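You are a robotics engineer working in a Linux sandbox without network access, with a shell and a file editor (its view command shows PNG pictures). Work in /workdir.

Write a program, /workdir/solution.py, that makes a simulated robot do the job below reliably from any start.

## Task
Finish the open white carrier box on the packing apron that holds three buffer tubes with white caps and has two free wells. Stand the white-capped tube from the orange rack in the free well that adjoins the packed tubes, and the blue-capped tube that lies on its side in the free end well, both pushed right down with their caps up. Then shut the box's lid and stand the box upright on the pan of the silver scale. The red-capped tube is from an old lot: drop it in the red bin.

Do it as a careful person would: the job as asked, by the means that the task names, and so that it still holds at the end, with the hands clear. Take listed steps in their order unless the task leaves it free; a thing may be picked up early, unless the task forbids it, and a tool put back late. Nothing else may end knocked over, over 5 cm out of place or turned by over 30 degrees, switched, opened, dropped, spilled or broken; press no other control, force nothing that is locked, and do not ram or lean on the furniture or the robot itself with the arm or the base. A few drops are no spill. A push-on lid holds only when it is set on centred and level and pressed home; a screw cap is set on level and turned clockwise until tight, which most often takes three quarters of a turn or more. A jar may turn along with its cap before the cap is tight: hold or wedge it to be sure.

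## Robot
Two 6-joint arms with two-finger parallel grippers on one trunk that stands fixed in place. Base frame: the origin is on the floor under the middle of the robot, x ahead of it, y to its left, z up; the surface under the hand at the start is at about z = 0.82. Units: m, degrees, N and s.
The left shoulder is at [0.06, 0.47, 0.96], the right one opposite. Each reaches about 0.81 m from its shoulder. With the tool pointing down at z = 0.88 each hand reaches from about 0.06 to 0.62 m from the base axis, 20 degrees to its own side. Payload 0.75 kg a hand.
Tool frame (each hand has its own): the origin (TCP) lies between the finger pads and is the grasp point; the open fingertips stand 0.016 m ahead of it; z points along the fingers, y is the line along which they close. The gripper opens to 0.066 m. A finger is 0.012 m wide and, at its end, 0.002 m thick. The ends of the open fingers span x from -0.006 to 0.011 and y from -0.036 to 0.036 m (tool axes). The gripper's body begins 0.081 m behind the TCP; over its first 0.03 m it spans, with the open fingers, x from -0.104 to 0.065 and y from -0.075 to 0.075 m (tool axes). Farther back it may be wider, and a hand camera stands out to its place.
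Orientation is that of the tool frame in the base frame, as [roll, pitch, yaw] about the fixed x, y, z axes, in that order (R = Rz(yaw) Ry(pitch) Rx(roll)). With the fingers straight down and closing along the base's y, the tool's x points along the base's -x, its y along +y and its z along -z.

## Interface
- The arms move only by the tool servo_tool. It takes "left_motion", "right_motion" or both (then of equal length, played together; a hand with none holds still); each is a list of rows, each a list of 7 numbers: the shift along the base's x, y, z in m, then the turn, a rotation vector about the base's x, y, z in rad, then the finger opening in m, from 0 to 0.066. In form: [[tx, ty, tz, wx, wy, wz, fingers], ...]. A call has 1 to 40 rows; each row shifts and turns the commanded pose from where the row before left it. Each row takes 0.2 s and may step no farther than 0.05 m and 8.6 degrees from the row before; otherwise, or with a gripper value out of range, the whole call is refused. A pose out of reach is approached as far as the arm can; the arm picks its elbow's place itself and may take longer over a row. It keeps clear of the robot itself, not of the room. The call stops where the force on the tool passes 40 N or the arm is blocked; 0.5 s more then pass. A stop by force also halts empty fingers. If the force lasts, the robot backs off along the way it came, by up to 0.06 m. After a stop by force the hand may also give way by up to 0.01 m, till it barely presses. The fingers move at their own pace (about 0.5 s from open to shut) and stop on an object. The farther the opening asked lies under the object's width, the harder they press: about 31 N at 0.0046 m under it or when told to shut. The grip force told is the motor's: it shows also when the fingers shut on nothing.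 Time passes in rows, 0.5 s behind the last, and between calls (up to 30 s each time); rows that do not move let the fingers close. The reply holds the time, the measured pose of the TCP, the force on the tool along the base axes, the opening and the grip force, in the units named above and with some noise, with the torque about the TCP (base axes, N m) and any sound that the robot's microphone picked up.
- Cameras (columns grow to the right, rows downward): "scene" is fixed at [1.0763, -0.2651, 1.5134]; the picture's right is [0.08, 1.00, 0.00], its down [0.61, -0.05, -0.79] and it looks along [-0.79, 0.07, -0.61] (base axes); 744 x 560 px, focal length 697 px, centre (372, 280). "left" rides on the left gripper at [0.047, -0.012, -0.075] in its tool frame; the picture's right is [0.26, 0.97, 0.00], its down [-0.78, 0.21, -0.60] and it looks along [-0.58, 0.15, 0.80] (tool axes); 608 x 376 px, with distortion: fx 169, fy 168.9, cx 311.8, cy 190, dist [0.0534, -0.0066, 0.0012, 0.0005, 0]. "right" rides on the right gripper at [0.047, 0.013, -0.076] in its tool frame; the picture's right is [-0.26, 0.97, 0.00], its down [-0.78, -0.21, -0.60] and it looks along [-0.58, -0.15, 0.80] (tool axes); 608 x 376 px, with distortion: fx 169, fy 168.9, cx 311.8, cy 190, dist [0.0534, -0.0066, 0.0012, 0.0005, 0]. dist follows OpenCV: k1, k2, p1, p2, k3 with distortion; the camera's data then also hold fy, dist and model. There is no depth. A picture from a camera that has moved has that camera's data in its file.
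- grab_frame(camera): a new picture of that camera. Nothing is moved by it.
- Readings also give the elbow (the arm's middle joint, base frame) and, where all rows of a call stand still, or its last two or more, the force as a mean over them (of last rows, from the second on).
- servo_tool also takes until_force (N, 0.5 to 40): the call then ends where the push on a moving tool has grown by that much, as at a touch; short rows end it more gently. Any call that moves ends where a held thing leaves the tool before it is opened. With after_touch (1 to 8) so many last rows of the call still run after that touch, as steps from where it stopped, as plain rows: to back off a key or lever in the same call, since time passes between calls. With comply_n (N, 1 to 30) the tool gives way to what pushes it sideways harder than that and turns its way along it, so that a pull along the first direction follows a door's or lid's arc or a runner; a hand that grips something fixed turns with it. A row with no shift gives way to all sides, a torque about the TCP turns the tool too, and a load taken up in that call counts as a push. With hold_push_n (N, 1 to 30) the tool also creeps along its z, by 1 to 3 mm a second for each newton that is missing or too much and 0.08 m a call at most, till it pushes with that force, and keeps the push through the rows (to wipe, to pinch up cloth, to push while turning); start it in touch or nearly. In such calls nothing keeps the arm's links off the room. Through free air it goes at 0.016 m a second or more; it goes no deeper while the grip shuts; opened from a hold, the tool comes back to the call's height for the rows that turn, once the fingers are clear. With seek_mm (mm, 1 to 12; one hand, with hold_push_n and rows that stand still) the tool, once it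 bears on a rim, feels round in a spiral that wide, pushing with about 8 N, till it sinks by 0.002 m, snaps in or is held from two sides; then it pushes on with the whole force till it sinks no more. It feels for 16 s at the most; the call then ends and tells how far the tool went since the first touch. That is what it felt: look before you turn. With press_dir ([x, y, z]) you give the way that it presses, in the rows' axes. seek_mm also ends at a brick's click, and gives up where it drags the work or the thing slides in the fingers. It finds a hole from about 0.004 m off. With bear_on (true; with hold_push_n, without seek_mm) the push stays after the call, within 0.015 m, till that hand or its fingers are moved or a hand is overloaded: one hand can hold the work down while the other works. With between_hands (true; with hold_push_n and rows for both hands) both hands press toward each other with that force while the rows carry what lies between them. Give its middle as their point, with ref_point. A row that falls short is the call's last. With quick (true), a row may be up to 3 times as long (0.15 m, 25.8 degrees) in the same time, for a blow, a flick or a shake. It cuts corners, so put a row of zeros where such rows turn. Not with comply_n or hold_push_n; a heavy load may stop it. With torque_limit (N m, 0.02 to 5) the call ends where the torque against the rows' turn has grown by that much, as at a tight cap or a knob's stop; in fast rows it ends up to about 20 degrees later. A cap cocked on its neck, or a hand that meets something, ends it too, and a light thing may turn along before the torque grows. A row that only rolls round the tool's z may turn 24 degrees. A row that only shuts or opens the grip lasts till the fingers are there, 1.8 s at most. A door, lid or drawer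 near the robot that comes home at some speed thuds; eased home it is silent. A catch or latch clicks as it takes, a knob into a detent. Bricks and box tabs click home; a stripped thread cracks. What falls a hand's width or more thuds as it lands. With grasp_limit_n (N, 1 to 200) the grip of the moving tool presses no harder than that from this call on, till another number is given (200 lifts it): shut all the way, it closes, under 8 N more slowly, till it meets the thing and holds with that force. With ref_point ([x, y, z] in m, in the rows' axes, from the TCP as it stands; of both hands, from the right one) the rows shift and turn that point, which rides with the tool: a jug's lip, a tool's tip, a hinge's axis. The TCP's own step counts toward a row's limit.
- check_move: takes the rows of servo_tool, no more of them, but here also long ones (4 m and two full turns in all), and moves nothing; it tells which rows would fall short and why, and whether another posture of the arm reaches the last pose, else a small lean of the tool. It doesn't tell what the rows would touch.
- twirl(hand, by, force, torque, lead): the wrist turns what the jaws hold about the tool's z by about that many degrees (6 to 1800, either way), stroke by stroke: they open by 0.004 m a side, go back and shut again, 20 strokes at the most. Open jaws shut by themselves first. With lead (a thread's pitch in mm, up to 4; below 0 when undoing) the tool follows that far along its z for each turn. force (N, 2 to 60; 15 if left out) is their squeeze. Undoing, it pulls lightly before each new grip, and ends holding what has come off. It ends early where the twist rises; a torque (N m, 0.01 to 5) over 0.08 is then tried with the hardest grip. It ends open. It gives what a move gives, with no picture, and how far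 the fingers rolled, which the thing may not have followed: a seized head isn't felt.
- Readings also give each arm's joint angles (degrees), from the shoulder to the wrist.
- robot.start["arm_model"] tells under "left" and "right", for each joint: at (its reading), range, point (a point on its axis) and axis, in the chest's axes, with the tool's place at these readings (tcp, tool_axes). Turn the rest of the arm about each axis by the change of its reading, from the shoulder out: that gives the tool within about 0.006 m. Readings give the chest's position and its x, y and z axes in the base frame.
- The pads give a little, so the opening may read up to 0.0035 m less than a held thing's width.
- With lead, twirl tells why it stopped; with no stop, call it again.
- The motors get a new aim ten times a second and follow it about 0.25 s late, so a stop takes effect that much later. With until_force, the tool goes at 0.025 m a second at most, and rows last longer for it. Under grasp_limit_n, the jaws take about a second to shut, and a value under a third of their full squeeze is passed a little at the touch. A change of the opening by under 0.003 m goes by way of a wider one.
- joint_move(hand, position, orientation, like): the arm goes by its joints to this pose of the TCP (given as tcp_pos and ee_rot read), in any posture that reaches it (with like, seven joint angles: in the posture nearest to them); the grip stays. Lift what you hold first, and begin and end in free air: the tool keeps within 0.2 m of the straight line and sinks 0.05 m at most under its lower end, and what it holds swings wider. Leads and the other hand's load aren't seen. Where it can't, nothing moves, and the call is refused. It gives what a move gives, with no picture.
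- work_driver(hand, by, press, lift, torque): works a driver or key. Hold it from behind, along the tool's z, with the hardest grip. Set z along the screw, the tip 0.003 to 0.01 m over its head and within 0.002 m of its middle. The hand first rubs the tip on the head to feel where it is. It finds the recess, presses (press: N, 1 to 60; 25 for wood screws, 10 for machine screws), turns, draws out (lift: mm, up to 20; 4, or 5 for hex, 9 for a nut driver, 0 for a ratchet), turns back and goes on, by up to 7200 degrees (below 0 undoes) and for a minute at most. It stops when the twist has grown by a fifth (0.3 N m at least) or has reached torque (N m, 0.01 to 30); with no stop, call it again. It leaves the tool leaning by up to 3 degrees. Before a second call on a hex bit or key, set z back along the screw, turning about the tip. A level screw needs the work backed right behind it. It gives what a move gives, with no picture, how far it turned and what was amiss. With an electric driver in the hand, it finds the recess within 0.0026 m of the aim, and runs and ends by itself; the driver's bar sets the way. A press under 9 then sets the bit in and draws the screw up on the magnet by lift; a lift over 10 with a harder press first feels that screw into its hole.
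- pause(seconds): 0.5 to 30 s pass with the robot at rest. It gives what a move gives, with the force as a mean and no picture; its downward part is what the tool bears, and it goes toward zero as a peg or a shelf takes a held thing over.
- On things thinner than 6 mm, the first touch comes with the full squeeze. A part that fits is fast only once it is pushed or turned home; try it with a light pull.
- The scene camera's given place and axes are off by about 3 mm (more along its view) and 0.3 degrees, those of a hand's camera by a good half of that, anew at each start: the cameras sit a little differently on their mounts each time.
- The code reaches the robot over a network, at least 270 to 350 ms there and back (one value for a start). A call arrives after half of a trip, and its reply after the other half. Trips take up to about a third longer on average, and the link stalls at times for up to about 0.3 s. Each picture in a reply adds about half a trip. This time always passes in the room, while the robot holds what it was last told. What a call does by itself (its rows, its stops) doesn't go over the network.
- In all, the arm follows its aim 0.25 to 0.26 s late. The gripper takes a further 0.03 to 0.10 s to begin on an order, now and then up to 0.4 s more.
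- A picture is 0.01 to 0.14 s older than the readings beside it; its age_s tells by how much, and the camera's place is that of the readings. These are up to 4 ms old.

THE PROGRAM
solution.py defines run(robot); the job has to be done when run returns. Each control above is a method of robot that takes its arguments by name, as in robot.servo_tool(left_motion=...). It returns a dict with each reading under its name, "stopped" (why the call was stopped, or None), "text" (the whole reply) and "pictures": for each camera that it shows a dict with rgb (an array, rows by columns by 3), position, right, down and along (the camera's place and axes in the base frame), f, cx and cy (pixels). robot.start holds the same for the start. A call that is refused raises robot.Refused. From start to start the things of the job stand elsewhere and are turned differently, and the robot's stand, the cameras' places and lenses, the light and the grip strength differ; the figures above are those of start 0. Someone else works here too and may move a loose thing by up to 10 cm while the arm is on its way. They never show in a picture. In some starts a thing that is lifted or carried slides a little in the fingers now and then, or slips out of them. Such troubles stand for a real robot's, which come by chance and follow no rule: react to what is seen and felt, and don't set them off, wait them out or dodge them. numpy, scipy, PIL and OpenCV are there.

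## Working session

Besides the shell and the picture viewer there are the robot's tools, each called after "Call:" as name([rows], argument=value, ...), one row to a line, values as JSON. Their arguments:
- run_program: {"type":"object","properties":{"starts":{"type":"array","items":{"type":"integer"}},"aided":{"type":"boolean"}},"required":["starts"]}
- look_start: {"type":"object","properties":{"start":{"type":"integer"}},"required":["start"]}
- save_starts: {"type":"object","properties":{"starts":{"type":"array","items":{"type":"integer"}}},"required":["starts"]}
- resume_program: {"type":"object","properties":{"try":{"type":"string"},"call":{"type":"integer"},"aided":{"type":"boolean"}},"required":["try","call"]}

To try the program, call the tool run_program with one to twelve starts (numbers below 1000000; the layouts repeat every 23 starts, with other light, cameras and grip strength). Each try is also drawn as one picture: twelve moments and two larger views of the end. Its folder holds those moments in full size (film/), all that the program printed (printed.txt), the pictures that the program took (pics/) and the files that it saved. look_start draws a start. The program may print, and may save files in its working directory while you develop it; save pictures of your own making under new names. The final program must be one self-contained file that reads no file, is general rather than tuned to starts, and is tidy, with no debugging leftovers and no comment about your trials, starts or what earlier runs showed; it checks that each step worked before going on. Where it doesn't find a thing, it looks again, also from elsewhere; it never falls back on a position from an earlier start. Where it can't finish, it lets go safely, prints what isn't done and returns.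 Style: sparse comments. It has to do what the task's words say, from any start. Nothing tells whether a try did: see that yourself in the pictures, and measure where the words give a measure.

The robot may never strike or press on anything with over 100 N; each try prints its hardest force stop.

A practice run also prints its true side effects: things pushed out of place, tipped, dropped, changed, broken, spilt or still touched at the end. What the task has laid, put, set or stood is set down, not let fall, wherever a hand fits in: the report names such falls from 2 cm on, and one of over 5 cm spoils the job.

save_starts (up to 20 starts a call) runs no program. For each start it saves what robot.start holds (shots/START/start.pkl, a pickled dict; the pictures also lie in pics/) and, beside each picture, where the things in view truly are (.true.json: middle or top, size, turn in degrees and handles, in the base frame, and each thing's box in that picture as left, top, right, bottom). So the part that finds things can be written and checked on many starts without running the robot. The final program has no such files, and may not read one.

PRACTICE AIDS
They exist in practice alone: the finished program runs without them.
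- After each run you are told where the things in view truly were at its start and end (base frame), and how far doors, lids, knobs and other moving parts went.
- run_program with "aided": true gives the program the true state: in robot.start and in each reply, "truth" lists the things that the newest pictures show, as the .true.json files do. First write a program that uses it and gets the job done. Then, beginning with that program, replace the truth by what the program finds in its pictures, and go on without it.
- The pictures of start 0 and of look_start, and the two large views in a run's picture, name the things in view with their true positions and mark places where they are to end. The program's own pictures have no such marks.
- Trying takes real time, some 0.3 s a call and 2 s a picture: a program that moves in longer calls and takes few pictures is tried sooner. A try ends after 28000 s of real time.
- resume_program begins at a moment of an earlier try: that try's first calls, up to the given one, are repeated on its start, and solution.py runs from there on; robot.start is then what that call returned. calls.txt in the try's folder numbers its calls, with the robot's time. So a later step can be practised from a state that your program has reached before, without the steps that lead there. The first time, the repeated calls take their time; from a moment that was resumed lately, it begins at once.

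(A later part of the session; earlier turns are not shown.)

```bash
cd /workdir && cat parts/f_find.py
```

```text
# ---------------------------------------------------------------- finding things

UPRIGHT, LYING = Pose(BENCH * Z), Pose((BENCH + CAP_R) * Z, tool_axes(0, 92))
# How a thing rests and how well its level is known; a spot on it, the cue (channel, size, contrast) that marks the
# spot and the radius at which the cue has faded; from how far and how steeply to look; the merit that proves a find.
Sign = namedtuple("Sign", "rest level spot cue radius far steep proof")
SIGNS = {RACK: Sign(UPRIGHT, 0.2 * MM, RACK_TOP * Z, (ORANGE, 151, 0.3), None, 0.19, 88, 0.33),
         SCALE: Sign(UPRIGHT, 0.2 * MM, np.array([-58, -45, 20]) * MM, (GREY, 25, -0.25), 0.0155, 0.24, 88, 0.4),
         BIN: Sign(UPRIGHT, 0.2 * MM, 0.035 * Z, (RED, 201, 0.4), None, 0.26, 88, 0.34),
         BOX: Sign(UPRIGHT, 0.2 * MM, 0.049 * Z, (GREY, 25, 0.2), None, 0.16, 88, 0.38),
         SPARE: Sign(UPRIGHT.shifted(0.006 * Z), 0.5 * MM, FEET[3], (GREY, 61, -0.5), None, 0.2, 88, 0.34),
         WHITE_TUBE: Sign(LYING, 0.3 * MM, 0 * Z, None, None, 0.15, 88, 0.42),
         BLUE_TUBE: Sign(LYING, 0.3 * MM, 0 * Z, (BLUE, 25, 0.12), 0.018, 0.15, 88, 0.36),
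         RED_TUBE: Sign(LYING.shifted(0.002 * Z), 2 * MM, 0 * Z, (RED, 25, 0.16), 0.018, 0.15, 88, 0.26)}
SHUT_BOX = Sign(UPRIGHT, 0.2 * MM, 0.025 * Z, None, None, 0.16, 40, 0.42)
APRON = np.array([[0.235, -0.62], [0.72, 0.62]])
LOOKOUTS = [np.array([x, y, BENCH]) for x in (0.35, 0.55) for y in (0, 0.22, -0.22, 0.42, -0.42)]


def standing(shift, yaw):
    """Covariance of a thing that stands on the bench."""
    return spread([shift, shift, 0.2 * MM], [0.15, 0.15, yaw])


class Scout(Rig):
    def __init__(self, robot):
        super().__init__(robot)
        self.packed, self.last = 3, {}

    def sign(self, name):
        return SHUT_BOX if name == BOX and self.lid <= 45 else SIGNS[name]

    def bare_shape(self, name):
        if name in CAPS:
            return tube_shape(CAPS[name])
        return {BOX: box_shape(min(self.packed, 4), self.lid), SPARE: spare_shape, RACK: rack_shape,
                SCALE: scale_shape, BIN: bin_shape}[name]

    def shape(self, name):
        """A thing's shape, less what the box, the packed caps or the rack hide of a tube."""
        if name not in CAPS:
            return self.bare_shape(name)
        outline, plates, sunk = tube_shape(CAPS[name], self.world.pose(name).R[2, 2] > 0.8), [], None
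        if self.world.knows(BOX):
            box = self.world.between(BOX, name)[0]
            caps = (np.array([-CAP_R, BOX_Y, 0.047]), 2 * CAP_R * X, (0.5 * MM - self.packed * PITCH - 0.002) * Y)
            plates = [(box @ corner, box.R @ u, box.R @ v) for corner, u, v in box_plates(self.lid) + [caps]]
        if self.world.knows(RACK):
            tube = self.world.between(name, RACK)[0]
            sunk = tube if (np.abs(tube.p[:2]) < (RACK_X, RACK_Y)).all() else None

        def shape(eye):
            rows = clear_of_plates(outline(eye), eye, plates)
            return rows[(sunk @ rows[:, :3])[:, 2] > RACK_TOP] if sunk else rows

        return shape

    def in_sight(self, view, name, share=0.6):
        pose, view.pose = self.world.pose(name), self.world.pose(view.camera)
        rows = self.shape(name)(pose.inv @ view.pose.p)
        return len(in_picture(view, pose, rows)[0]) > share * len(rows)

    def see(self, view, name, least=0.39, wider=()):
        return self.observe(view, name, self.shape(name), least, wider)

    def see_together(self, views, name, loose):
        """Learns from views that must agree on whether a thing has moved, and where to."""
        before, outcomes = self.world.saved(), []
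        for moved, order in ((0, views), (1, views), (1, views[::-1])):
            self.world.restore(before)
            self.world.blur(name, moved * loose)
            merit = sum(self.see(view, name) for view in order)
            outcomes.append((merit - 0.04 * moved, self.world.saved()))
        merit, after = max(outcomes, key=lambda outcome: outcome[0])
        note('  together', np.round([o[0] for o in outcomes], 2))
        self.world.restore(after)
        return merit > 0

    def survey(self, source, but=None, picture=None):
        """Takes a picture and learns from the larger things in it where the camera truly is."""
        view = self.look(source, picture)
        for name in (RACK, SCALE, BOX):
            if name != but and self.world.knows(name) and self.in_sight(view, name):
                self.see(view, name)
        view.pose = self.world.pose(view.camera)
        return view

    def eyeing(self, arm, target, far, head, dip, roll=0):
        """The tool's pose that shows a target just clear of the fingertips."""
        camera, sight = self.world.value[arm.camera].p, about(Z, head) @ about(Y, dip) @ X
        R = tool_axes(head, 98 - dip, roll)
        return holding(aligning(R @ unit([-0.16, -10 * camera[1], 1]), sight) @ R, target - far * sight, camera)

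    def peer(self, target, far, but=None, depth=np.inf, opening=OPEN, steep=88, facing=0):
        """Looks down on a place with the free hand that gets there best."""
        options = []
        for arm in self.free_arms():
            swing, distance = wrap(heading(target - arm.chain.shoulder) - facing), self.surroundings(arm, depth=depth)
            for share, dip in product((0, 0.25, 0.5, 1), (88, 75, 62, 50, 35)):
                goal = self.eyeing(arm, target, far, facing + share * swing, dip)
                cost = ((steep - dip) / 30) ** 2 + (share * swing / steep) ** 2 + norm(goal.p - arm.tool.p)
                options.append((cost + self.cost(arm, goal, distance, finger_points(opening), 0.02), arm, goal))
        arm, goal = cheapest(options, "look there")
        self.park(self.other(arm))
        self.travel(arm, goal, opening)
        return self.survey(arm.side, but)

    def lookouts(self, name, last, scene):
        """Views that may show a thing: the scene camera's, then the hands', beginning where the thing was last."""
        if name != BOX:
            if scene:
                yield scene
            self.park_both()
            yield self.survey("scene")
        targets = LOOKOUTS if last is None else sorted([last, *LOOKOUTS], key=lambda target: norm(target - last))
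        for target in targets[:2 if name == SPARE else None]:
            with suppress(Unreachable):
                yield self.peer(target, 0.28, depth=np.inf if target is last else NEAR_SIDE, opening=0.01,
                                steep=self.sign(name).steep)

    def candidates(self, view, name, near=None, within=0.05):
        """Fits of a thing on the apron, best first: where its cue shows, and with or without it right at a place."""
        sign, free = self.sign(name), view.free.copy()
        for other in (RACK, BIN, BOX, SPARE) + (SCALE,) * (name == SPARE):
            if self.world.knows(other):
                corners = self.world.pose(other) @ np.vstack([block_points(*block) for block in BLOCKS[other]])
                if (view.pose.inv @ corners)[:, 2].min() > 0.02:
                    cover(free, view.project(corners), 0, 4)
        rows, columns = 2 * np.array(np.nonzero(free[::2, ::2]))
        pixels = np.c_[columns, rows].astype(float)
        places = view.onto(pixels, (sign.rest @ sign.spot)[2])
        keep = ((places[:, :2] > APRON[0]) & (places[:, :2] < APRON[1])).all(1)
        keep &= np.linalg.norm(places - view.pose.p, axis=1) < view.f[0] / 350
        if sign.cue:
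            keep &= view.patches(*sign.cue)[rows, columns]
        if sign.radius and keep.any():
            channel, _, contrast = sign.cue
            keep[keep] = view.contrast(places[keep], sign.radius, channel, np.sign(contrast)) > 0.7 * abs(contrast)
        if near is not None:
            apart = np.linalg.norm(places[:, :2] - near[:2], axis=1)
            keep = (keep & (apart < within)) | (apart < 0.012)
        fits = hunt(view, self.bare_shape(name), sign.rest, sign.spot, pixels[keep], self.world.doubt(view.camera))
        for found in fits:
            found.merit += self.further_merit(view, name, found.pose)
        HUNT(self, view, name, sorted(fits, key=lambda found: -found.merit))
        return sorted(fits, key=lambda found: -found.merit)

    def further_merit(self, view, name, pose):
        """What else speaks for a find: the box's three caps, the spare box's white in its black fixture,
        a cap's colour, that a white tube's edges end with it."""
        def values(channel, points):
            return sample(view.channels[channel], view.project(pose @ points))

        def score(shape, at):
            return fit(shape, [view], at, spread(0.4 * MM, 0.5), reaches=(2, 1.5)).score

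        if name == BOX and self.lid > 45:
            return 0.4 * (score(lambda eye: np.vstack(cap_rings(3)), pose) - 0.6)
        if name == SPARE:
            card = segment((0, -0.03, 0.03), (0, 0.03, 0.03))[:, :3] + BOX_X * X * np.sign((pose.inv @ view.pose.p)[0])
            return 0.4 * min(np.median(values(GREY, card)) - np.median(values(GREY, FEET)) - 0.6, 0.15)
        if name not in CAPS:
            return 0.0
        line = np.outer(np.arange(-0.052, 0.013, 0.002), Z)
        red = (name != RED_TUBE) * 1.5 * np.clip(np.sort(values(RED, line))[-2] - 0.08, 0, 0.2)
        if name != WHITE_TUBE:
            own = view.contrast(pose @ np.outer((-0.002, 0, 0.002), Z), 0.018, CAPS[name], rank=6).min()
            return min(1.5 * (own - 0.15), 0.15) - red
        if self.world.knows(BLUE_TUBE) and norm(pose @ (TIP / 2) - self.world.pose(BLUE_TUBE) @ (TIP / 2)) < 0.02:
            return -1.0
        beyond = max(score(tube_shape(), pose.shifted(way * pose.R[:, 2])) for way in (-0.05, 0.05))
        return -red - max(beyond - 0.27, 0)

    def adopt(self, view, name, found):
        """Puts a thing into the world where a hunt found it."""
        sign, axis = SIGNS[name], 2 if name in CAPS else 0
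        R = about(Z, heading(found.pose.R[:, axis]) - heading(sign.rest.R[:, axis])) @ sign.rest.R
        pose = Pose((*found.pose.p[:2], sign.rest.p[2]), R)
        self.world.put(name, pose, level_spread(pose, [0.03, 0.03, sign.level], [0.2, 0.2, 10]))
        self.observe(view, name, self.shape(name), -1, begin=found.pose)

    def find(self, name, scene=None):
        """Hunts for a thing in one view after another, and has a close look at what may be it."""
        sign, last, doubted = self.sign(name), self.last.get(name), []
        for view in self.lookouts(name, last, scene):
            for found in self.candidates(view, name, None if sign.cue else last, 0.17)[:2]:
                spot = found.pose @ sign.spot
                again = any(norm(spot - other) < 0.025 for other in doubted)
                if found.merit > sign.proof + (0.1 if name in (RACK, SCALE, BIN, SPARE) else 0.2 if again else np.inf):
                    return self.adopt(view, name, found)
                if again or found.merit < 0.7 * sign.proof:
                    continue
                doubted.append(spot)
                trusted = name in (RACK, RED_TUBE) or (last is not None and norm(spot - last) < 0.14)
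                with suppress(Unreachable):
                    close = self.peer(found.pose @ np.mean(BLOCKS[name][0], 0), sign.far,
                                      depth=np.inf if trusted else NEAR_SIDE, steep=sign.steep)
                    for better in self.candidates(close, name, spot)[:1]:
                        if better.merit > sign.proof:
                            return self.adopt(close, name, better)
        raise Missing(f"the {name} is nowhere to be seen")

    def find_in_rack(self, name):
        """Looks for the hole from which a pale tube stands out."""
        view = self.peer(self.world.pose(RACK) @ (0.03 * Z), 0.19, RACK)
        if not self.see(view, RACK, 0.36, [standing(0.01, 6)]):
            raise Lost(RACK)
        view.pose, rack = self.world.pose(view.camera), self.world.pose(RACK)
        over_holes = RACK_HOLES[:, None] + np.outer((0, 0.004, 0.008, 0.014), Z)
        tint = sample(view.channels[ORANGE], view.project(rack @ over_holes))
        pale = (np.median(tint) - tint.max(1)) / np.median(tint)
        note('holes', pale.round(2), np.median(tint))
        if pale.max() > 0.3:
            place = Pose(RACK_HOLES[pale.argmax()] * (1, 1, 0) + 0.003 * Z - TIP)
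            self.world.put(name, place, spread([0.7 * MM, 0.7 * MM, 0.3 * MM], [1, 1, 0.1]), RACK)
            self.see(view, name, 0.3)
        else:
            self.last[name] = rack.p

    def lose(self, name):
        """Forgets where a thing is, but for where to begin looking."""
        place = np.r_[self.world.pose(name).p[:2], BENCH]
        self.world.forget(name)
        if name == RACK and self.world.parent.get(WHITE_TUBE) == RACK:
            self.world.forget(WHITE_TUBE)
        self.last[name] = place
        if name == WHITE_TUBE and norm(place - self.world.pose(RACK).p) < 0.1:
            del self.last[name]

    def need(self, *names):
        for name in names:
            if name == WHITE_TUBE and not self.world.knows(name) and name not in self.last:
                self.need(RACK)
                self.find_in_rack(name)
            if name == WHITE_TUBE and not self.world.knows(name):
                with suppress(Missing):
                    self.need(BLUE_TUBE)  # in glare it would pass for the white one
            if not self.world.knows(name):
                self.find(name)

    def look_round(self):
        pictures = self.robot.start["pictures"]
        for arm in self.arms.values():
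            self.calibrate(arm, self.look(arm.side, pictures[arm.side]))
        scene = self.look("scene", pictures["scene"])
        for name in (RACK, BIN, SCALE, SPARE, BOX):
            with suppress(Failed):
                self.find(name, scene)
```

```bash
cd /workdir && cat parts/e_rig.py
```

```text
# ---------------------------------------------------------------- the robot among the things

SIDES = ("left", "right")
PARKED = np.radians([-5, -50, 120, 0, 90, 0])
NEAR_SIDE, HEADROOM = 0.51, 0.1  # beyond the near side stand fixtures that are not all known
CAPS = {WHITE_TUBE: None, BLUE_TUBE: BLUE, RED_TUBE: RED}
BLOCKS = {BOX: [((-BOX_X, -BOX_Y, 0), (BOX_X, BOX_Y, BOX_TOP))],
          "lid": [((0.016, -BOX_Y, 0.056), (0.023, BOX_Y, 0.072)), ((0.0125, -BOX_Y, 0.072), (0.02, BOX_Y, 0.076))],
          SPARE: [((-0.022, -0.067, -0.006), (0.022, 0.067, 0)), ((-0.023, -0.047, 0), (0.023, 0.047, 0.076))],
          RACK: [((-RACK_X, -RACK_Y, 0), (RACK_X, RACK_Y, RACK_TOP))],
          SCALE: [((-SCALE_X, -SCALE_Y, 0), (SCALE_X, SCALE_Y, SCALE_TOP))],
          BIN: [((-0.052, -0.072, 0), (0.052, 0.072, 0.07))],
          **{tube: [((-CAP_R, -CAP_R, TIP[2]), (CAP_R, CAP_R, CAP / 2))] for tube in CAPS}}


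def cheapest(options, what, most=12):
    cost, *choice = min(options, key=lambda option: option[0], default=(np.inf,))
    PLAN(what, cost, choice)
    if not cost < most:
        raise Unreachable(f"no way to {what}")
    return choice


class Rig:
    def __init__(self, robot):
        self.robot, self.state, self.world, self.lid = robot, robot.start, World(), 120.0
        self.arms = {side: Arm(self, side) for side in SIDES}
        self.world.put("scene camera", View(robot.start["pictures"]["scene"]).pose, spread([0.003, 0.003, 0.005], 0.3))

    def other(self, arm):
        return self.arms[SIDES[arm.side == "left"]]

    def free_arms(self):
        return [arm for arm in self.arms.values() if not arm.load]

    def look(self, source, picture=None):
        view = View(picture or self.robot.grab_frame(camera=source)["pictures"][source])
        if source in self.arms:
            self.world.loosen(source, np.full(6, 0.015))
        view.camera = source + " camera"
        view.pose, view.unmasked = self.world.pose(view.camera), view.free.copy()
        for arm in self.arms.values():
            parts = [arm.tool @ finger_corners(arm.width, side) for side in (-1, 1)]
            if arm.side != source:
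                joints, thick = arm.chain.links(arm.q)[2], 0.04 * np.vstack([np.eye(3), -np.eye(3)])
                parts += [arm.tool @ part for part in HAND_PARTS]
                parts += [np.vstack([joints[a] + thick, joints[b] + thick]) for a, b in ((1, 2), (2, 4))]
            for points in parts:
                points = points[(view.pose.inv @ points)[:, 2] > 0.01]
                if len(points) > 2:
                    cover(view.free, view.project(points), 0, 2)
        return view

    def match(self, view, name, shape, loose=0.0, noise=(0.25 * MM, 0.4), begin=None):
        """Fits a thing's shape in a view, as far as the world and a further covariance let it move."""
        view.pose = self.world.pose(view.camera)
        prior, H = self.world.pose(name), self.world.between(name, view.camera)[1]
        cov = H @ self.world.cov @ H.T + spread(*noise) + loose
        if begin:
            found = fit(shape, [view], prior, cov, begin, (3, 2, 1.5, 1.5))
        else:
            rows = in_picture(view, prior, shape(prior.inv @ view.pose.p))[0][::5]
            J = pixel_jacobian(view, prior, rows[:, :3]).reshape(-1, 6)
            play = np.sqrt((J @ cov * J).sum() / max(len(rows), 1))
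            tries, keep = int(np.clip(150 * play ** 2, 400, 20000)), 2 + int(min(play, 8) / 2)
            found = search(shape, [view], prior, cov, tries, keep)
        found.loose, found.revision = loose, (H, cov, found.pose.minus(prior), found.cov)
        return found

    def observe(self, view, name, shape, least, wider=(), **options):
        """Lets the world learn from a view of a thing, which may have moved by one of the wider covariances.

        Gives the fit's merit beyond the least that is accepted, or 0."""
        found = self.match(view, name, shape, **options)
        for loose in wider:
            if found.merit < least + 0.2:
                moved = self.match(view, name, shape, loose, **options)
                found = moved if moved.merit > found.merit + 0.025 else found
        TRACE(self, view, name, shape, found, least)
        if found.merit > least:
            self.world.blur(name, found.loose)
            self.world.revise(*found.revision)
        return max(found.merit - least, 0)

    def calibrate(self, arm, view):
        view.free, masked = view.unmasked, view.free
        self.observe(view, arm.side, finger_shape(arm.width), 0.55, noise=(0.4 * MM, 0.05))
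        view.free, view._slopes = masked, {}

    def body(self, arm, q):
        """Points on the hand and the arm behind the fingers, with their radii."""
        joints = arm.chain.links(q)[2]
        limbs = np.vstack([np.linspace(joints[1], joints[2], 6), np.linspace(joints[2], joints[4], 9)])
        return np.vstack([arm.tool_at(q) @ HAND_BODY, limbs]), np.r_[np.zeros(len(HAND_BODY)), np.full(15, 0.045)]

    def surroundings(self, arm, skip=(), others=(), depth=np.inf):
        """A function that gives the distance of points from the bench, the things and the other arm's postures."""
        blocks = [(self.world.pose(name).inv, *np.array(block)) for name in THINGS
                  if self.world.knows(name) and name not in skip and name != arm.load
                  for block in BLOCKS[name] + BLOCKS["lid"] * (name == BOX and self.lid > 45)]
        other, trees = self.other(arm), []
        for q in others:
            points, radii = self.body(other, q)
            tree = cKDTree(np.vstack([points, other.tool_at(q) @ self.tips(other)]))
            trees.append((tree, np.pad(radii, (0, tree.n - len(radii)))))

        def distance(points, bench=BENCH):
            gaps = [points[:, 2] - bench, np.hypot(*points[:, :2].T) - 0.05, depth - points[:, 0]]
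            for tree, radii in trees:
                apart, nearest = tree.query(points)
                gaps.append(apart - radii[nearest] - 0.012)
            for inverse, low, high in blocks:
                d = np.abs(inverse @ points - (low + high) / 2) - (high - low) / 2
                gaps.append(np.linalg.norm(np.maximum(d, 0), axis=1) + np.minimum(d.max(1), 0))
            return np.min(gaps, 0)

        return distance

    def tips(self, arm, width=None):
        """Points on the fingers and on what they hold, in the tool's frame."""
        held = [self.world.value[arm.load] @ block_points(*BLOCKS[arm.load][0])] if arm.load else []
        return np.vstack([finger_points(arm.width if width is None else width), *held])

    def room(self, arm, q, distance, tips, bench=BENCH):
        """Clearance of the hand's body and of its tips."""
        points, radii = self.body(arm, q)
        return (distance(points) - radii).min(), distance(arm.tool_at(q) @ tips, bench).min()

    def cost(self, arm, goal, distance, tips, gap):
        """How awkward a pose is, with the fingers wanted a gap away from everything but the bench."""
        q = arm.joints(goal)
        if q is None:
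            return np.inf
        body, tip = self.room(arm, q, distance, tips, 0.0)
        return arm.chain.strain(q) + np.exp((0.012 - body) / 0.008) + np.exp((gap - tip) / 0.002)

    def park(self, arm):
        if np.abs(arm.q - PARKED).max() > 0.1:
            self.travel(arm, PARKED)

    def park_both(self):
        for arm in sorted(self.arms.values(), key=lambda arm: -arm.tool.p[2]):
            self.park(arm)

    def travel(self, arm, goal, opening=None, clear=0.04):
        """Goes to a pose or to joint angles, and back again if it is stopped on the way."""
        goal = arm.joints(goal) if isinstance(goal, Pose) else goal
        if goal is None:
            raise Unreachable(f"the {arm.side} arm does not reach")
        path = [arm.q] + self.route(arm, goal, opening, clear)
        if not arm.follow(path[1:], opening):
            arm.grip(arm.opening)  # shows whether a load has slipped out here
            reached = np.argmin([norm(q - arm.q) for q in path])
            arm.follow(path[max(reached - 1, 0)::-1])
            raise Failed(f"the {arm.side} arm was stopped on its way")

    def route(self, arm, goal, opening, clear):
        """The lowest way to joint angles that keeps clear of everything."""
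        distance, tips = self.surroundings(arm, others=[self.other(arm).q]), self.tips(arm, opening)
        ends = [min(self.room(arm, q, distance, tips)) for q in (arm.q, goal)]
        best, least = (-np.inf, None), []
        for points in (arm.tool @ tips, arm.tool_at(goal) @ tips):
            least.append((BENCH + HEADROOM - points[:, 2].min()) * (points[:, 0].max() > NEAR_SIDE))
        for lift in (0, 0.02, 0.04, 0.065, 0.1, 0.15, 0.22):
            over = [self.raised(arm, q, max(lift, height)) for q, height in zip((arm.q, goal), least)]
            legs = zip([arm.q, *over], [*over, goal])
            path = [q for a, b in legs if np.abs(a - b).max() > 1e-4 for q in arm.sweep(a, b)] or [goal]
            places = np.array([arm.chain.forward(q).p for q in [arm.q] + path])
            gone = np.cumsum(np.linalg.norm(np.diff(places, axis=0), axis=1))
            wanted = np.minimum(np.minimum(ends[0] + 0.25 * gone, ends[1] + 0.25 * (gone[-1] - gone)) - 0.004, clear)
            spare = min(min(self.room(arm, q, distance, tips)) - w for q, w in zip(path, wanted))
            best = max(best, (spare, path), key=lambda pair: pair[0])
            if spare > 0:
                break
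        ROUTE(arm, lift, best[0], ends)
        if best[0] < -0.75 * clear:
            raise Unreachable(f"no clear way for the {arm.side} arm")
        return best[1]

    @staticmethod
    def raised(arm, q, height):
        """The hand straight above where it is at q, or else lifted from the shoulder."""
        above = arm.joints(arm.tool_at(q).shifted(height * Z), q)
        if above is None or arm.chain.strain(above) > 0.3 + arm.chain.strain(q):
            above = q + np.eye(6)[1] * height / arm.chain.jacobian(q)[2, 1]
        return above
```

```bash
cd /workdir && cat parts/d_world.py parts/c_arm.py
```

```text
# ---------------------------------------------------------------- where everything is

SLACK = np.radians([0.08, 0.12, 0.12, 0.4, 0.35, 0.3])


class World:
    """A Kalman filter over a tree of frames: the things, the cameras and the errors in the arms' readings."""

    def __init__(self):
        self.value, self.parent, self.arms, self.stale, self.cov = {}, {}, {}, set(), np.zeros((0, 0))

    def slot(self, name):
        first = 6 * list(self.value).index(name)
        return slice(first, first + 6)

    def put(self, name, value, cov, parent=None):
        if name not in self.value:
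            self.cov = np.pad(self.cov, (0, 6))
        self.value[name], self.parent[name] = value, parent
        self.stale.discard(name)
        own = self.slot(name)
        self.cov[own, :] = self.cov[:, own] = 0
        self.cov[own, own] = cov

    def saved(self):
        return dict(self.value), self.cov.copy()

    def restore(self, saved):
        self.value, self.cov = dict(saved[0]), saved[1].copy()

    def forget(self, name):
        self.stale.add(name)

    def knows(self, name):
        return name is None or (name in self.value and name not in self.stale and self.knows(self.parent[name]))

    def add_arm(self, arm):
        self.arms[arm.side] = arm
        for part, size in (("zero", np.radians([1.2, 1, 1, 3, 2.5, 3])), ("slack", SLACK),
                           ("sag", np.radians([0.01, 1.5, 1.5, 4, 4, 0.01]))):
            self.put((arm.side, part), np.zeros(6), np.diag(size ** 2))
        self.put(arm.side, Pose(), spread(0.001, 0.2))

    def loosen(self, side, turned):
        own, kept = self.slot((side, "slack")), np.exp(-np.abs(turned) / 0.25)
        self.value[side, "slack"] *= kept
        self.cov[own, :] *= kept[:, None]
        self.cov[:, own] *= kept
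        self.cov[own, own] += np.diag((1 - kept ** 2) * SLACK ** 2)

    def blur(self, name, cov):
        self.cov[self.slot(name), self.slot(name)] += cov

    def offsets(self, side, q):
        lever = self.arms[side].chain.jacobian(q)[2]
        return self.value[side, "zero"] + self.value[side, "slack"] + self.value[side, "sag"] * lever

    def place(self, name):
        """A frame's pose, and how it depends on the states."""
        H = np.zeros((6, len(self.cov)))
        if name is None:
            return Pose(), H
        if name in self.arms:
            chain, q = self.arms[name].chain, self.arms[name].q
            base, J = chain.forward(q + self.offsets(name, q)), chain.jacobian(q)
            motion = np.vstack([base.R.T @ J[:3], base.R.T @ J[3:]])
            for part, lever in (("zero", 1), ("slack", 1), ("sag", J[2])):
                H[:, self.slot((name, part))] = motion * lever
        else:
            base, H = self.place(self.parent[name])
        pose = base @ self.value[name]
        H = carrier(base, pose) @ H
        H[:, self.slot(name)] += np.eye(6)
        return pose, H

    def pose(self, name):
        return self.place(name)[0]

    def between(self, name, other):
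        """A frame's pose in another one, and how it depends on the states."""
        (pose, H), (base, G) = self.place(name), self.place(other)
        return base.inv @ pose, H - carrier(base, pose) @ G

    def doubt(self, name, other=None):
        H = self.between(name, other)[1]
        return H @ self.cov @ H.T

    def attach(self, name, parent, cov):
        """Lets a frame ride on another one from now on."""
        (pose, H), own = self.between(name, parent), self.slot(name)
        change = np.eye(len(self.cov))
        change[own] = H
        self.value[name], self.parent[name], self.cov = pose, parent, change @ self.cov @ change.T
        self.blur(name, cov)

    def revise(self, H, before, shift, after):
        """Takes in that H times the states, known with covariance `before`, is off by `shift`."""
        gain = self.cov @ H.T @ np.linalg.inv(before)
        self.cov = self.cov - gain @ (before - after) @ gain.T
        self.cov = (self.cov + self.cov.T) / 2
        for name, d in zip(list(self.value), (gain @ shift).reshape(-1, 6)):
            value = self.value[name]
            self.value[name] = value.nudged(d) if isinstance(value, Pose) else value + d


# ---------------------------------------------------------------- arms

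JOINTS = [0, 1, 3, 4, 5, 6]
OPEN = 0.066


class Chain:
    """Forward and inverse kinematics of one arm."""

    def __init__(self, start, side):
        model, chest = start["arm_model"][side], np.array(start["chest position"])
        self.at = np.radians(model["at"])[JOINTS]
        self.low, self.high = np.radians(model["range"])[JOINTS].T
        self.points = np.array(model["point"])[JOINTS] + chest
        self.axes = unit(np.array(model["axis"])[JOINTS])
        self.tool = Pose(model["tcp"] + chest, Rotation.from_matrix(np.array(model["tool_axes"]).T).as_matrix())
        self.shoulder, self.wrist = self.points[1], self.tool.inv @ self.points[4]
        self.stretch = norm(self.points[2] - self.shoulder) + norm(self.points[4] - self.points[2])

    def links(self, q):
        R, t, axes, points = np.eye(3), np.zeros(3), [], []
        for axis, point, change in zip(self.axes, self.points, q - self.at):
            axes.append(R @ axis)
            points.append(R @ point + t)
            step = turn(axis * change)
            R, t = R @ step, t + R @ (point - step @ point)
        return Pose(t, R) @ self.tool, np.array(axes), np.array(points)

    def jacobian(self, q):
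        now, axes, points = self.links(q)
        return np.vstack([np.cross(axes, now.p - points).T, axes.T])

    def forward(self, q):
        return self.links(q)[0]

    def inverse(self, goal, q, steps=40):
        """Joint angles near q for a pose, or None."""
        for _ in range(steps):
            now, axes, points = self.links(q)
            miss = np.r_[goal.p - now.p, 0.3 * rotvec(goal.R @ now.R.T)]
            if norm(miss) < 2e-6:
                return q
            J = np.vstack([np.cross(axes, now.p - points).T, 0.3 * axes.T])
            d = np.linalg.solve(J.T @ J + (1e-7 + 0.02 * miss @ miss) * np.eye(6), J.T @ miss)
            q = q + d * min(1.0, 0.5 / np.abs(d).max())
        return q if norm(miss) < 2e-4 else None

    def solve(self, goal):
        """Joint angles for a pose with the elbow up and the wrist unflipped, or None."""
        wrist = goal @ self.wrist - self.shoulder
        if not 0.2 < norm(wrist) < self.stretch:
            return None
        q = np.radians([0, 25, 70, 0, 60, 0])
        q[0] = self.at[0] + np.radians(wrap(heading(wrist) - heading(self.points[4] - self.shoulder)))
        twist = self.forward(q).R.T @ goal.R
        q[5] = np.arctan2(twist[1, 0] - twist[0, 1], twist[0, 0] + twist[1, 1])
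        q = self.inverse(goal, q)
        if q is None:
            return None
        if np.sin(q[4]) < 0:
            q = q * (1, 1, 1, 1, -1, 1) + (0, 0, 0, np.pi, 0, np.pi)
        q = np.radians(wrap(np.degrees(q)))
        return q if self.strain(q) < np.inf else None

    def strain(self, q):
        """How near the joints are to their ends, to full stretch and to a straight wrist."""
        spare = np.degrees(np.r_[q - self.low, self.high - q, 2.4 - abs(q[3]), q[4], q[2]])
        least, plenty = np.r_[[4] * 13, 10, 32], np.r_[[20] * 13, 28, 68]
        cost = np.r_[[1] * 14, 5] @ np.maximum((plenty - spare) / (plenty - least), 0) ** 2
        return cost if (spare > least).all() else np.inf


class Play:
    """Learns by how much each joint's command must lead it: friction, sag and a drifting rest.

    The last six states are the error in the commanded pose that the program keeps track of."""

    def __init__(self):
        self.state = np.radians(np.r_[0.2, 1.05, 0.45, 0.22, 0.22, 0.25, 0, 2.4, 0.8, 2, 1.5, 0, np.zeros(12)])
        doubt = np.r_[0.08, 0.25, 0.15, 0.1, 0.1, 0.12, 0, 0.8, 0.8, 1.5, 1.5, 0, [0.1] * 6, [0] * 6]
        self.cov = np.diag(np.radians(doubt) ** 2)
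        self.doubt_command(0.01, 1.5)

    def doubt_command(self, shift, degrees):
        self.cov[18:, :] = self.cov[:, 18:] = 0
        self.cov[18:, 18:] = spread(shift, degrees)

    def lead(self, J, way):
        return self.state[:6] * way + self.state[6:12] * J[2] + self.state[12:18]

    def learn(self, J, R, lag, way, travel):
        self.cov[12:18, 12:18] += np.diag(np.radians(0.02 + 0.004 * np.degrees(travel) * np.ones(6)) ** 2)
        inverse = J.T @ np.linalg.inv(J @ J.T + 1e-5 * np.eye(6))
        H = np.hstack([np.diag(way), np.diag(J[2]), np.eye(6), inverse[:, :3], inverse[:, 3:] @ R])
        noise = np.diag(np.where(way == 0, self.state[:6], 0) ** 2 + np.radians(0.05) ** 2)
        noise = noise + inverse @ spread(0.5 * MM, 0.14) @ inverse.T
        gain = self.cov @ H.T @ np.linalg.inv(H @ self.cov @ H.T + noise)
        self.state += gain @ (lag - self.lead(J, way))
        self.cov -= gain @ H @ self.cov
        self.state[:6] = np.maximum(self.state[:6], np.radians(0.03))
        error, self.state[18:] = self.state[18:].copy(), 0
        return error


class Arm:
    """Goals are true poses of the tool; joint angles are always those that the motors read."""

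    def __init__(self, rig, side):
        self.rig, self.world, self.side, self.camera = rig, rig.world, side, side + " camera"
        self.chain, self.play, self.opening = Chain(rig.state, side), Play(), OPEN
        self.q = np.radians(self.value("joint angles"))[JOINTS]
        self.world.add_arm(self)
        self.sense()
        self.mount = self.chain.forward(self.q).inv @ View(rig.state["pictures"][side]).pose
        self.world.put(self.camera, self.mount, spread([0.0012, 0.0012, 0.0018], 0.2), side)
        self.command = self.chain.forward(self.q)
        self.learn(self.q, np.zeros(6), 0.0)

    def value(self, name):
        return np.array(self.rig.state[f"{self.side}_{name}"])

    @property
    def tool(self):
        return self.world.pose(self.side)

    @property
    def width(self):
        return float(self.value("grip_width"))

    @property
    def load(self):
        return next((name for name in THINGS if self.world.parent.get(name) == self.side), None)

    def sense(self):
        """Takes the joint angles from the last reply, refined by the finer reading of the tool's place."""
        coarse = np.radians(self.value("joint angles"))[JOINTS]
        J, miss = self.chain.jacobian(coarse)[:3], self.value("tcp_pos") - self.chain.forward(coarse).p
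        q = coarse + J.T @ np.linalg.solve(J @ J.T + 1e-3 * np.eye(3), miss)
        self.world.loosen(self.side, q - self.q)
        self.q = q

    def tool_at(self, q):
        return self.chain.forward(q + self.world.offsets(self.side, q)) @ self.world.value[self.side]

    def joints(self, goal, near=None):
        def offsets(q):
            return self.world.offsets(self.side, q)

        goal = goal @ self.world.value[self.side].inv
        q = self.chain.solve(goal) if near is None else self.chain.inverse(goal, near + offsets(near))
        return None if q is None else q - offsets(q - offsets(q))

    def send(self, poses, opening=None, **options):
        if opening is not None:
            self.opening = float(np.clip(opening, 0.0, OPEN))
        rows = []
        for pose in poses:
            d, w = pose.p - self.command.p, rotvec(pose.R @ self.command.R.T)
            n = int(max(norm(d) / 0.049, np.degrees(norm(w)) / 8.4)) + 1
            rows += [[*map(float, np.r_[d, w] / n), self.opening]] * n
            self.command = pose
        for i in range(0, len(rows), 40):
            self.rig.state = self.rig.robot.servo_tool(**{f"{self.side}_motion": rows[i:i + 40]}, **options)
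            for arm in self.rig.arms.values():
                arm.sense()
            if self.rig.state["stopped"]:
                STOP(self)
                self.command = self.chain.forward(self.q)
                self.play.doubt_command(0.4 * MM, 0.1)
                break
        if self.load and self.opening == 0 and self.width < 0.005:
            raise Lost(self.release(spread(0.03, 20)))
        return not self.rig.state["stopped"]

    def release(self, cov):
        """Notes that the hand no longer holds its load."""
        name = self.load
        self.world.attach(name, None, cov)
        return name

    def learn(self, aim, way, travel):
        error = self.play.learn(self.chain.jacobian(self.q), self.command.R, aim - self.q, way, travel)
        self.command = Pose(self.command.p - error[:3], self.command.R @ turn(-error[3:]))

    def follow(self, path, opening=None, free=True, **options):
        """Runs through joint angles, each command leading by the joint's play; at the end it lets the joints rest."""
        start = before = self.q
        aims, way = [], np.zeros(6)
        for q in path:
            J = self.chain.jacobian(q)
            moving = np.abs(q - before) > np.radians(0.025)
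            way = np.where(moving, np.sign(q - before), way)
            if not aims:
                aims.append(before + self.play.lead(J, 0.7 * way))
            aims.append(q + self.play.lead(J, way))
            before = np.where(moving, q, before)
        aim = aims[-1]
        aims += [aim] * 2 + [q + self.play.lead(J, 0.15 * way)] * free
        done = self.send([self.chain.forward(q) for q in aims], opening, **options)
        if done and free:
            went = self.q - start
            moved, urged = np.abs(went) > np.radians(0.12), (path[-1] - start) * way > np.radians(0.2)
            sure = np.where(moved, (np.sign(went) == way) | (np.abs(went) > 0.05), urged)
            self.learn(np.where(sure, aim, aims[-1]), np.where(sure, way, 0), np.abs(went).max())
        return done

    def line(self, goal, step=0.02, begin=None):
        """Joint angles along the straight way to a pose, or None."""
        q = self.q if begin is None else begin
        begin, path = self.tool_at(q), []
        d = goal.minus(begin)
        n = int(max(norm(d[:3]) / step, np.degrees(norm(d[3:])) / 6)) + 1
        for i in range(1, n + 1):
            q = self.joints(begin.toward(goal, i / n), q)
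            if q is None or (q < self.chain.low).any() or (q > self.chain.high).any():
                return None
            path.append(q)
        return path

    def sweep(self, begin, goal):
        """Joint angles along the straight way in joint space."""
        poses = [self.chain.forward(begin + (goal - begin) * s) for s in np.linspace(0, 1, 9)]
        steps = np.array([b.minus(a) for a, b in zip(poses, poses[1:])])
        n = int(8 * max(np.linalg.norm(steps[:, :3], axis=1).max() / 0.03,
                        np.degrees(np.linalg.norm(steps[:, 3:], axis=1).max()) / 7.5,
                        np.degrees(np.abs(goal - begin).max()) / 80)) + 1
        return [begin + (goal - begin) * i / n for i in range(1, n + 1)]

    def move(self, goal, step=0.02, **options):
        path = self.line(goal, step)
        if path is None:
            raise Unreachable(f"the {self.side} arm does not reach")
        return self.follow(path, **options)

    def settle(self, goal, within, point):
        """Moves until a point of the tool is where the goal has it, within so much along each base axis."""
        for _ in range(4):
            MISS(self, self.tool @ point - goal @ point)
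            if (np.abs(self.tool @ point - goal @ point) < within).all():
                break
            self.move(goal, 0.008)

    def grip(self, opening, **options):
        self.send([self.command] * 3, opening, **options)
        return self.width
```

```bash
cd /workdir && cat parts/b_zfit.py; cat exp0.py; cat tools/tr.py tools/s.sh build.sh
```

```text
# ---------------------------------------------------------------- fitting shapes to edges
# An edge sample is a row: point, tangent, direction of its brighter side (or 0), channel, weight,
# and the weight with which it is missed if the picture lacks it.

def edge_rows(points, tangents, bright=None, channel=GREY, weight=1.0, due=1.0):
    rows = np.zeros((len(points), 12))
    rows[:, :3], rows[:, 3:6], rows[:, 9:] = points, unit(tangents), (channel, weight, due * weight)
    if bright is not None:
        rows[:, 6:9] = bright
    return rows


def segment(a, b, *look, step=2.5 * MM, **more):
    a, b = np.asarray(a, float), np.asarray(b, float)
    n = max(2, round(norm(b - a) / step))
    return edge_rows(a + np.outer((np.arange(n) + 0.5) / n, b - a), b - a, *look, **more)


def ring(centre, radius, outward=0, n=16, **look):
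    """A level circle; outward is 1 if it is brighter outside, -1 if inside."""
    a = np.arange(n) * 2 * np.pi / n
    spokes = np.c_[np.cos(a), np.sin(a), 0 * a]
    return edge_rows(centre + radius * spokes, np.cross(Z, spokes), outward * spokes, **look)


def clear_of_plates(rows, eye, plates):
    """The samples that no plate (corner, side, side) hides from the eye."""
    sight, keep = eye - rows[:, :3], np.ones(len(rows), bool)
    for corner, u, v in plates:
        n = np.cross(u, v)
        s = (corner - rows[:, :3]) @ n / (sight @ n + 1e-18)
        hit = rows[:, :3] + s[:, None] * sight - corner
        a, b = hit @ u / (u @ u), hit @ v / (v @ v)
        keep &= ~((s * np.linalg.norm(sight, axis=1) > 1.5 * MM) & (s < 1) & (a > 0) & (a < 1) & (b > 0) & (b < 1))
    return rows[keep]


def projected(view, pose, rows):
    """Pixels, picture normals and polarities of the samples."""
    points, tangents, bright = rows[:, :3], 0.2 * MM * rows[:, 3:6], 0.2 * MM * rows[:, 6:9]
    at, along, toward = view.project(pose @ np.array([points, points + tangents, points + bright]))
    normal = unit((along - at)[:, ::-1] * (-1, 1))
    return at, normal, np.sign(((toward - at) * normal).sum(1))


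def in_picture(view, pose, rows):
    """The samples that are in sight, and their projection."""
    at, normal, polarity = projected(view, pose, rows)
    ahead = (view.pose.inv @ (pose @ rows[:, :3]))[:, 2] > 0.015
    keep = view.sees(at, 3) & ahead
    return rows[keep], at[keep], normal[keep], polarity[keep]


def pixel_jacobian(view, pose, points):
    base = view.project(pose @ points)
    return np.stack([(view.project(pose.nudged(1e-5 * e) @ points) - base) / 1e-5 for e in np.eye(6)], -1)


def find_edges(view, rows, at, normal, polarity, reach):
    """Offset along the normal of the likeliest edge near each sample, and its strength (0 to 1)."""
    steps = np.arange(-reach - 1.5, reach + 1.6, 0.5)
    profile = np.zeros((len(rows), len(steps)), np.float32)
    tangent = normal[:, ::-1] * (1, -1)
    for channel in np.unique(rows[:, 9]).astype(int):
        image, m = view.channels[channel], rows[:, 9] == channel
        line = at[m, None] + steps[:, None] * normal[m, None]
        profile[m] = sum(sample(image, line + s * tangent[m, None], cv2.INTER_CUBIC) for s in (-1, 0, 1)) / 3
    slope = profile[:, 2:] - profile[:, :-2]
    slope = np.where(polarity[:, None] == 0, np.abs(slope), slope * polarity[:, None])
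    left, mid, right, steps = slope[:, :-2], slope[:, 1:-1], slope[:, 2:], steps[2:-2]
    strength = np.maximum(mid, 0) / (np.abs(mid) + 0.03 / view.softness ** 2)
    merit = np.where((mid >= left) & (mid >= right), np.sqrt(np.maximum(mid, 0)), 0) * np.exp(-(steps / reach) ** 2)
    i, best = np.arange(len(rows)), merit.argmax(1)
    l, m, r = left[i, best], mid[i, best], right[i, best]
    offset = steps[best] + 0.25 * np.clip((l - r) / np.minimum(l - 2 * m + r, -1e-6), -1, 1)
    return offset, np.where(merit[i, best] > 0, strength[i, best], 0)


class Fit:
    def __init__(self, pose, cov, score, seen, cost):
        self.pose, self.cov, self.score, self.seen, self.cost = pose, cov, score, seen, cost
        self.merit = score - 0.006 * cost


def fit(shape, views, prior, cov, begin=None, reaches=(4, 3, 2, 1.5, 1.5)):
    """Moves a shape from its prior pose onto the edges in the views."""
    pose, known = begin or prior, np.linalg.inv(cov)
    for reach in reaches:
        J, offsets, weights, seen, glaring = [np.zeros((0, 6))], [[]], [[]], 0.0, 0.0
        for view in views:
            rows, at, normal, polarity = in_picture(view, pose, shape(pose.inv @ view.pose.p))
            if len(rows):
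                offset, strength = find_edges(view, rows, at, normal, polarity, reach)
                J.append(np.einsum("ni,nij->nj", normal, pixel_jacobian(view, pose, rows[:, :3])))
                offsets.append(offset)
                weights.append(strength * rows[:, 10])
                seen += rows[:, 11].sum()
                glaring += rows[:, 11] @ view.glare[tuple(np.round(at).astype(int).T[::-1])]
        J, offsets, weights = np.vstack(J), np.concatenate(offsets), np.concatenate(weights)
        d, pull = np.zeros(6), prior.minus(pose)
        for width in np.linspace(reach, 0.3 * reach, 4):
            w = weights / (1 + ((offsets - J @ d) / width) ** 2) ** 2
            info = J.T @ (w[:, None] * J) + known
            d = np.linalg.solve(info, J.T @ (w * offsets) + known @ pull)
        pose = pose.nudged(d)
    score = (weights * np.exp(-((offsets - J @ d) / 0.9) ** 2)).sum() / max(seen - 0.7 * glaring, 12)
    away = pose.minus(prior)
    return Fit(pose, np.linalg.inv(info), score, seen, away @ known @ away)


def agreement(view, rows, pixels, normal, polarity, blur):
    """How well the picture's slopes suit the samples, for many trial placings at once."""
    u = np.clip(pixels[..., 0] + 0.5, 0, view.width - 1).astype(int)
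    v = np.clip(pixels[..., 1] + 0.5, 0, view.height - 1).astype(int)
    slope = view.slopes(blur)[rows[:, 9].astype(int), v, u]
    across = slope[..., 0] * normal[:, 0] + slope[..., 1] * normal[:, 1]
    across = np.where(polarity == 0, np.abs(across), np.maximum(across * polarity, 0))
    return across ** 2 @ rows[:, 10]


def search(shape, views, prior, cov, tries=16000, keep=6):
    """Like fit, but first tries poses from all over the prior."""
    random, root, known = np.random.default_rng(0), np.linalg.cholesky(cov), np.linalg.inv(cov)
    sights = [(view, *in_picture(view, prior, shape(prior.inv @ view.pose.p))) for view in views]
    sights = [(view, *[a[::1 + len(a) // 130] for a in rest]) for view, *rest in sights if len(rest[0])]
    if not sights:
        return Fit(prior, cov, 0.0, 0.0, 0.0)
    J = np.concatenate([pixel_jacobian(view, prior, rows[:, :3]) for view, rows, *_ in sights]).reshape(-1, 6)
    motion = J.T @ J / len(J)

    def rate(nudges, blur):
        turns, total = Rotation.from_rotvec(nudges[:, 3:]).as_matrix(), 0
        for view, rows, _, normal, polarity in sights:
            pixels = view.project(prior @ (rows[:, :3] @ turns.transpose(0, 2, 1) + nudges[:, None, :3]))
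            total += agreement(view, rows, pixels, normal, polarity, blur)
        return total / sum(s[1][:, 10].sum() for s in sights) - 0.002 * (nudges @ known * nudges).sum(1)

    def peaks(nudges, scores, n, apart):
        found = []
        while len(found) < n and scores.max() > -9:
            found.append(nudges[scores.argmax()])
            d = nudges - found[-1]
            scores = np.where((d @ motion * d).sum(1) < apart ** 2, -9, scores)
        return np.array(found)

    nudges = random.standard_normal((tries, 6)) @ root.T * 1.15
    nudges = peaks(nudges, np.concatenate([rate(part, 2.0) for part in np.array_split(nudges, 8)]), 5 * keep, 3)
    for size in (1.2, 0.6):
        near = np.linalg.cholesky(np.linalg.inv(motion / size ** 2 + 4 * known))
        trials = nudges[:, None] + np.vstack([np.zeros(6), random.standard_normal((60, 6)) @ near.T])
        scores = rate(trials.reshape(-1, 6), 1.2).reshape(len(nudges), -1)
        nudges = trials[np.arange(len(nudges)), scores.argmax(1)]
    fits = [fit(shape, views, prior, cov, prior.nudged(d), (3, 2, 1.5)) for d in peaks(nudges, scores.max(1), keep, 2)]
    best = max(fits, key=lambda f: f.merit)
    return fit(shape, views, prior, cov, best.pose, (2.5, 2, 1.5, 1.5))


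def clutter(view, shape, pose):
    """How busy the picture is right around a shape, from 0 to 1."""
    inside = np.zeros_like(view.free)
    at = projected(view, pose, shape(pose.inv @ view.pose.p))[0]
    cv2.fillConvexPoly(inside, cv2.convexHull(np.round(at).astype(np.int32)), 1)
    apart = cv2.distanceTransform(1 - inside, cv2.DIST_L2, 3)
    around = view.slopes(1.6)[GREY][(apart > 4) & (apart < 14) & (view.free > 0)]
    return float((around ** 2).sum() / max(len(around), 1))


def hunt(view, shape, rest, spot, pixels, doubt, keep=8):
    """Fits of a shape that rests like `rest` at any heading, with a spot of it at one of the pixels; best first.

    The doubt in the camera's pose leaves the shape some play in distance and tilt."""
    level, trials = (rest @ spot)[2], []
    tiles = (pixels // (view.f[0] / 8)) @ (1000, 1)
    for tile in np.unique(tiles):
        choices = pixels[tiles == tile]
        centre, yaw = choices.mean(0), 0.0
        middle, places = view.onto(centre, level), view.onto(choices, level)
        while yaw < 360:
            R = about(Z, yaw) @ rest.R
            pose = Pose(middle - R @ spot, R)
            rows = shape(pose.inv @ view.pose.p)
            rows = rows[::1 + len(rows) // 70]
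            at, normal, polarity = projected(view, pose, rows)
            scores = agreement(view, rows, at + (choices - centre)[:, None], normal, polarity, 1.6) / rows[:, 10].sum()
            trials.append((scores.max(), Pose(places[scores.argmax()] - R @ spot, R)))
            yaw += np.clip(500 / np.ptp(at, axis=0).max(), 5, 15)
    picked = []
    for _, pose in sorted(trials, key=lambda trial: -trial[0]):
        if all(norm(pose.p - p.p) > 0.01 or norm(rotvec(pose.R @ p.R.T)) > 0.6 for p in picked):
            picked.append(pose)
        if len(picked) == 4 * keep:
            break
    cov = level_spread(rest, [0.003, 0.003, 0.002], [1, 1, 5])

    def ranked(fits):
        for found in fits:
            unseen = 1 - found.seen / shape(found.pose.inv @ view.pose.p)[:, 11].sum()
            found.merit -= 0.4 * clutter(view, shape, found.pose) + 0.6 * max(unseen - 0.15, 0)
        return sorted(fits, key=lambda found: -found.merit)

    def play(pose):
        sight = np.r_[unit(-(pose.inv @ view.pose.p)), 0, 0, 0]
        motion = np.kron(np.eye(2), pose.R) @ carrier(view.pose, pose)
        sizes = np.sqrt(np.diag(motion @ doubt @ motion.T))
        return cov + np.outer(sight, sight) * sizes[2] ** 2 + level_spread(pose, 0, np.degrees(sizes[3:]) * (1, 1, 0))

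    fits = ranked([fit(shape, [view], pose, cov, reaches=(3, 2, 1.5)) for pose in picked])
    return ranked([search(shape, [view], found.pose, play(found.pose), 1500, 2) for found in fits[:keep]])


def level_spread(pose, shift, degrees):
    """A covariance given along the base's axes, in the axes of a pose."""
    axes = np.kron(np.eye(2), pose.R)
    return axes.T @ spread(shift, degrees) @ axes


def spread(shift, degrees):
    """Covariance of a pose in its own axes."""
    return np.diag(np.r_[np.ones(3) * shift, np.radians(np.ones(3) * degrees)] ** 2 + 1e-12)


def carrier(source, target):
    """Takes a small motion of a frame to that of another frame that is rigid with it."""
    d = target.inv @ source
    return np.block([[d.R, np.cross(d.p, d.R.T).T], [np.zeros((3, 3)), d.R]])

import sys,glob,cv2
sys.path.insert(0,'/workdir/tools')
from mont import mont
run,pat=sys.argv[1],sys.argv[2]; lo,hi=(int(sys.argv[3]),int(sys.argv[4])) if len(sys.argv)>4 else (0,9999); size=int(sys.argv[5]) if len(sys.argv)>5 else 300
import re
fs=[f for f in sorted(glob.glob(f'/workdir/runs/{run}*/tr/*.jpg')) if re.search(pat,f.split('/')[-1]) and lo<=int(f.split('/')[-1][:3])<=hi]
cols=1800//size
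if len(fs)>cols*4: fs=[fs[round(i*(len(fs)-1)/(cols*4-1))] for i in range(cols*4)]
mont([cv2.resize(cv2.imread(f),(size,size),interpolation=cv2.INTER_AREA) for f in fs],min(cols,len(fs)),'/workdir/v/a.png')
#!/bin/bash
# one-line-per-event summary of runs
for d in runs/$1*; do echo "== ${d#runs/}: $(grep -a "TROUBLE\|FAILED\|STOPPED\|^IN \|SEATED\|^LID\|pressed\|^held" $d/notes.txt | sed 's/ \[(.*//; s/^held \[[^]]*\] \(..\).*/h\1/; s/^pressed \[[^ ]* [^ ]* \([^]]*\)\].*/p\1/; s/IN after /in/; s/SEATED /S/; s/IN BIN \([0-9]*\).*/bin\1/' | cut -c1-90 | paste -sd';')"; done
#!/bin/bash
cd /workdir; cat parts/*.py tools/tracing.py "$1" > solution.py; python -c "import ast;ast.parse(open('solution.py').read())"
```

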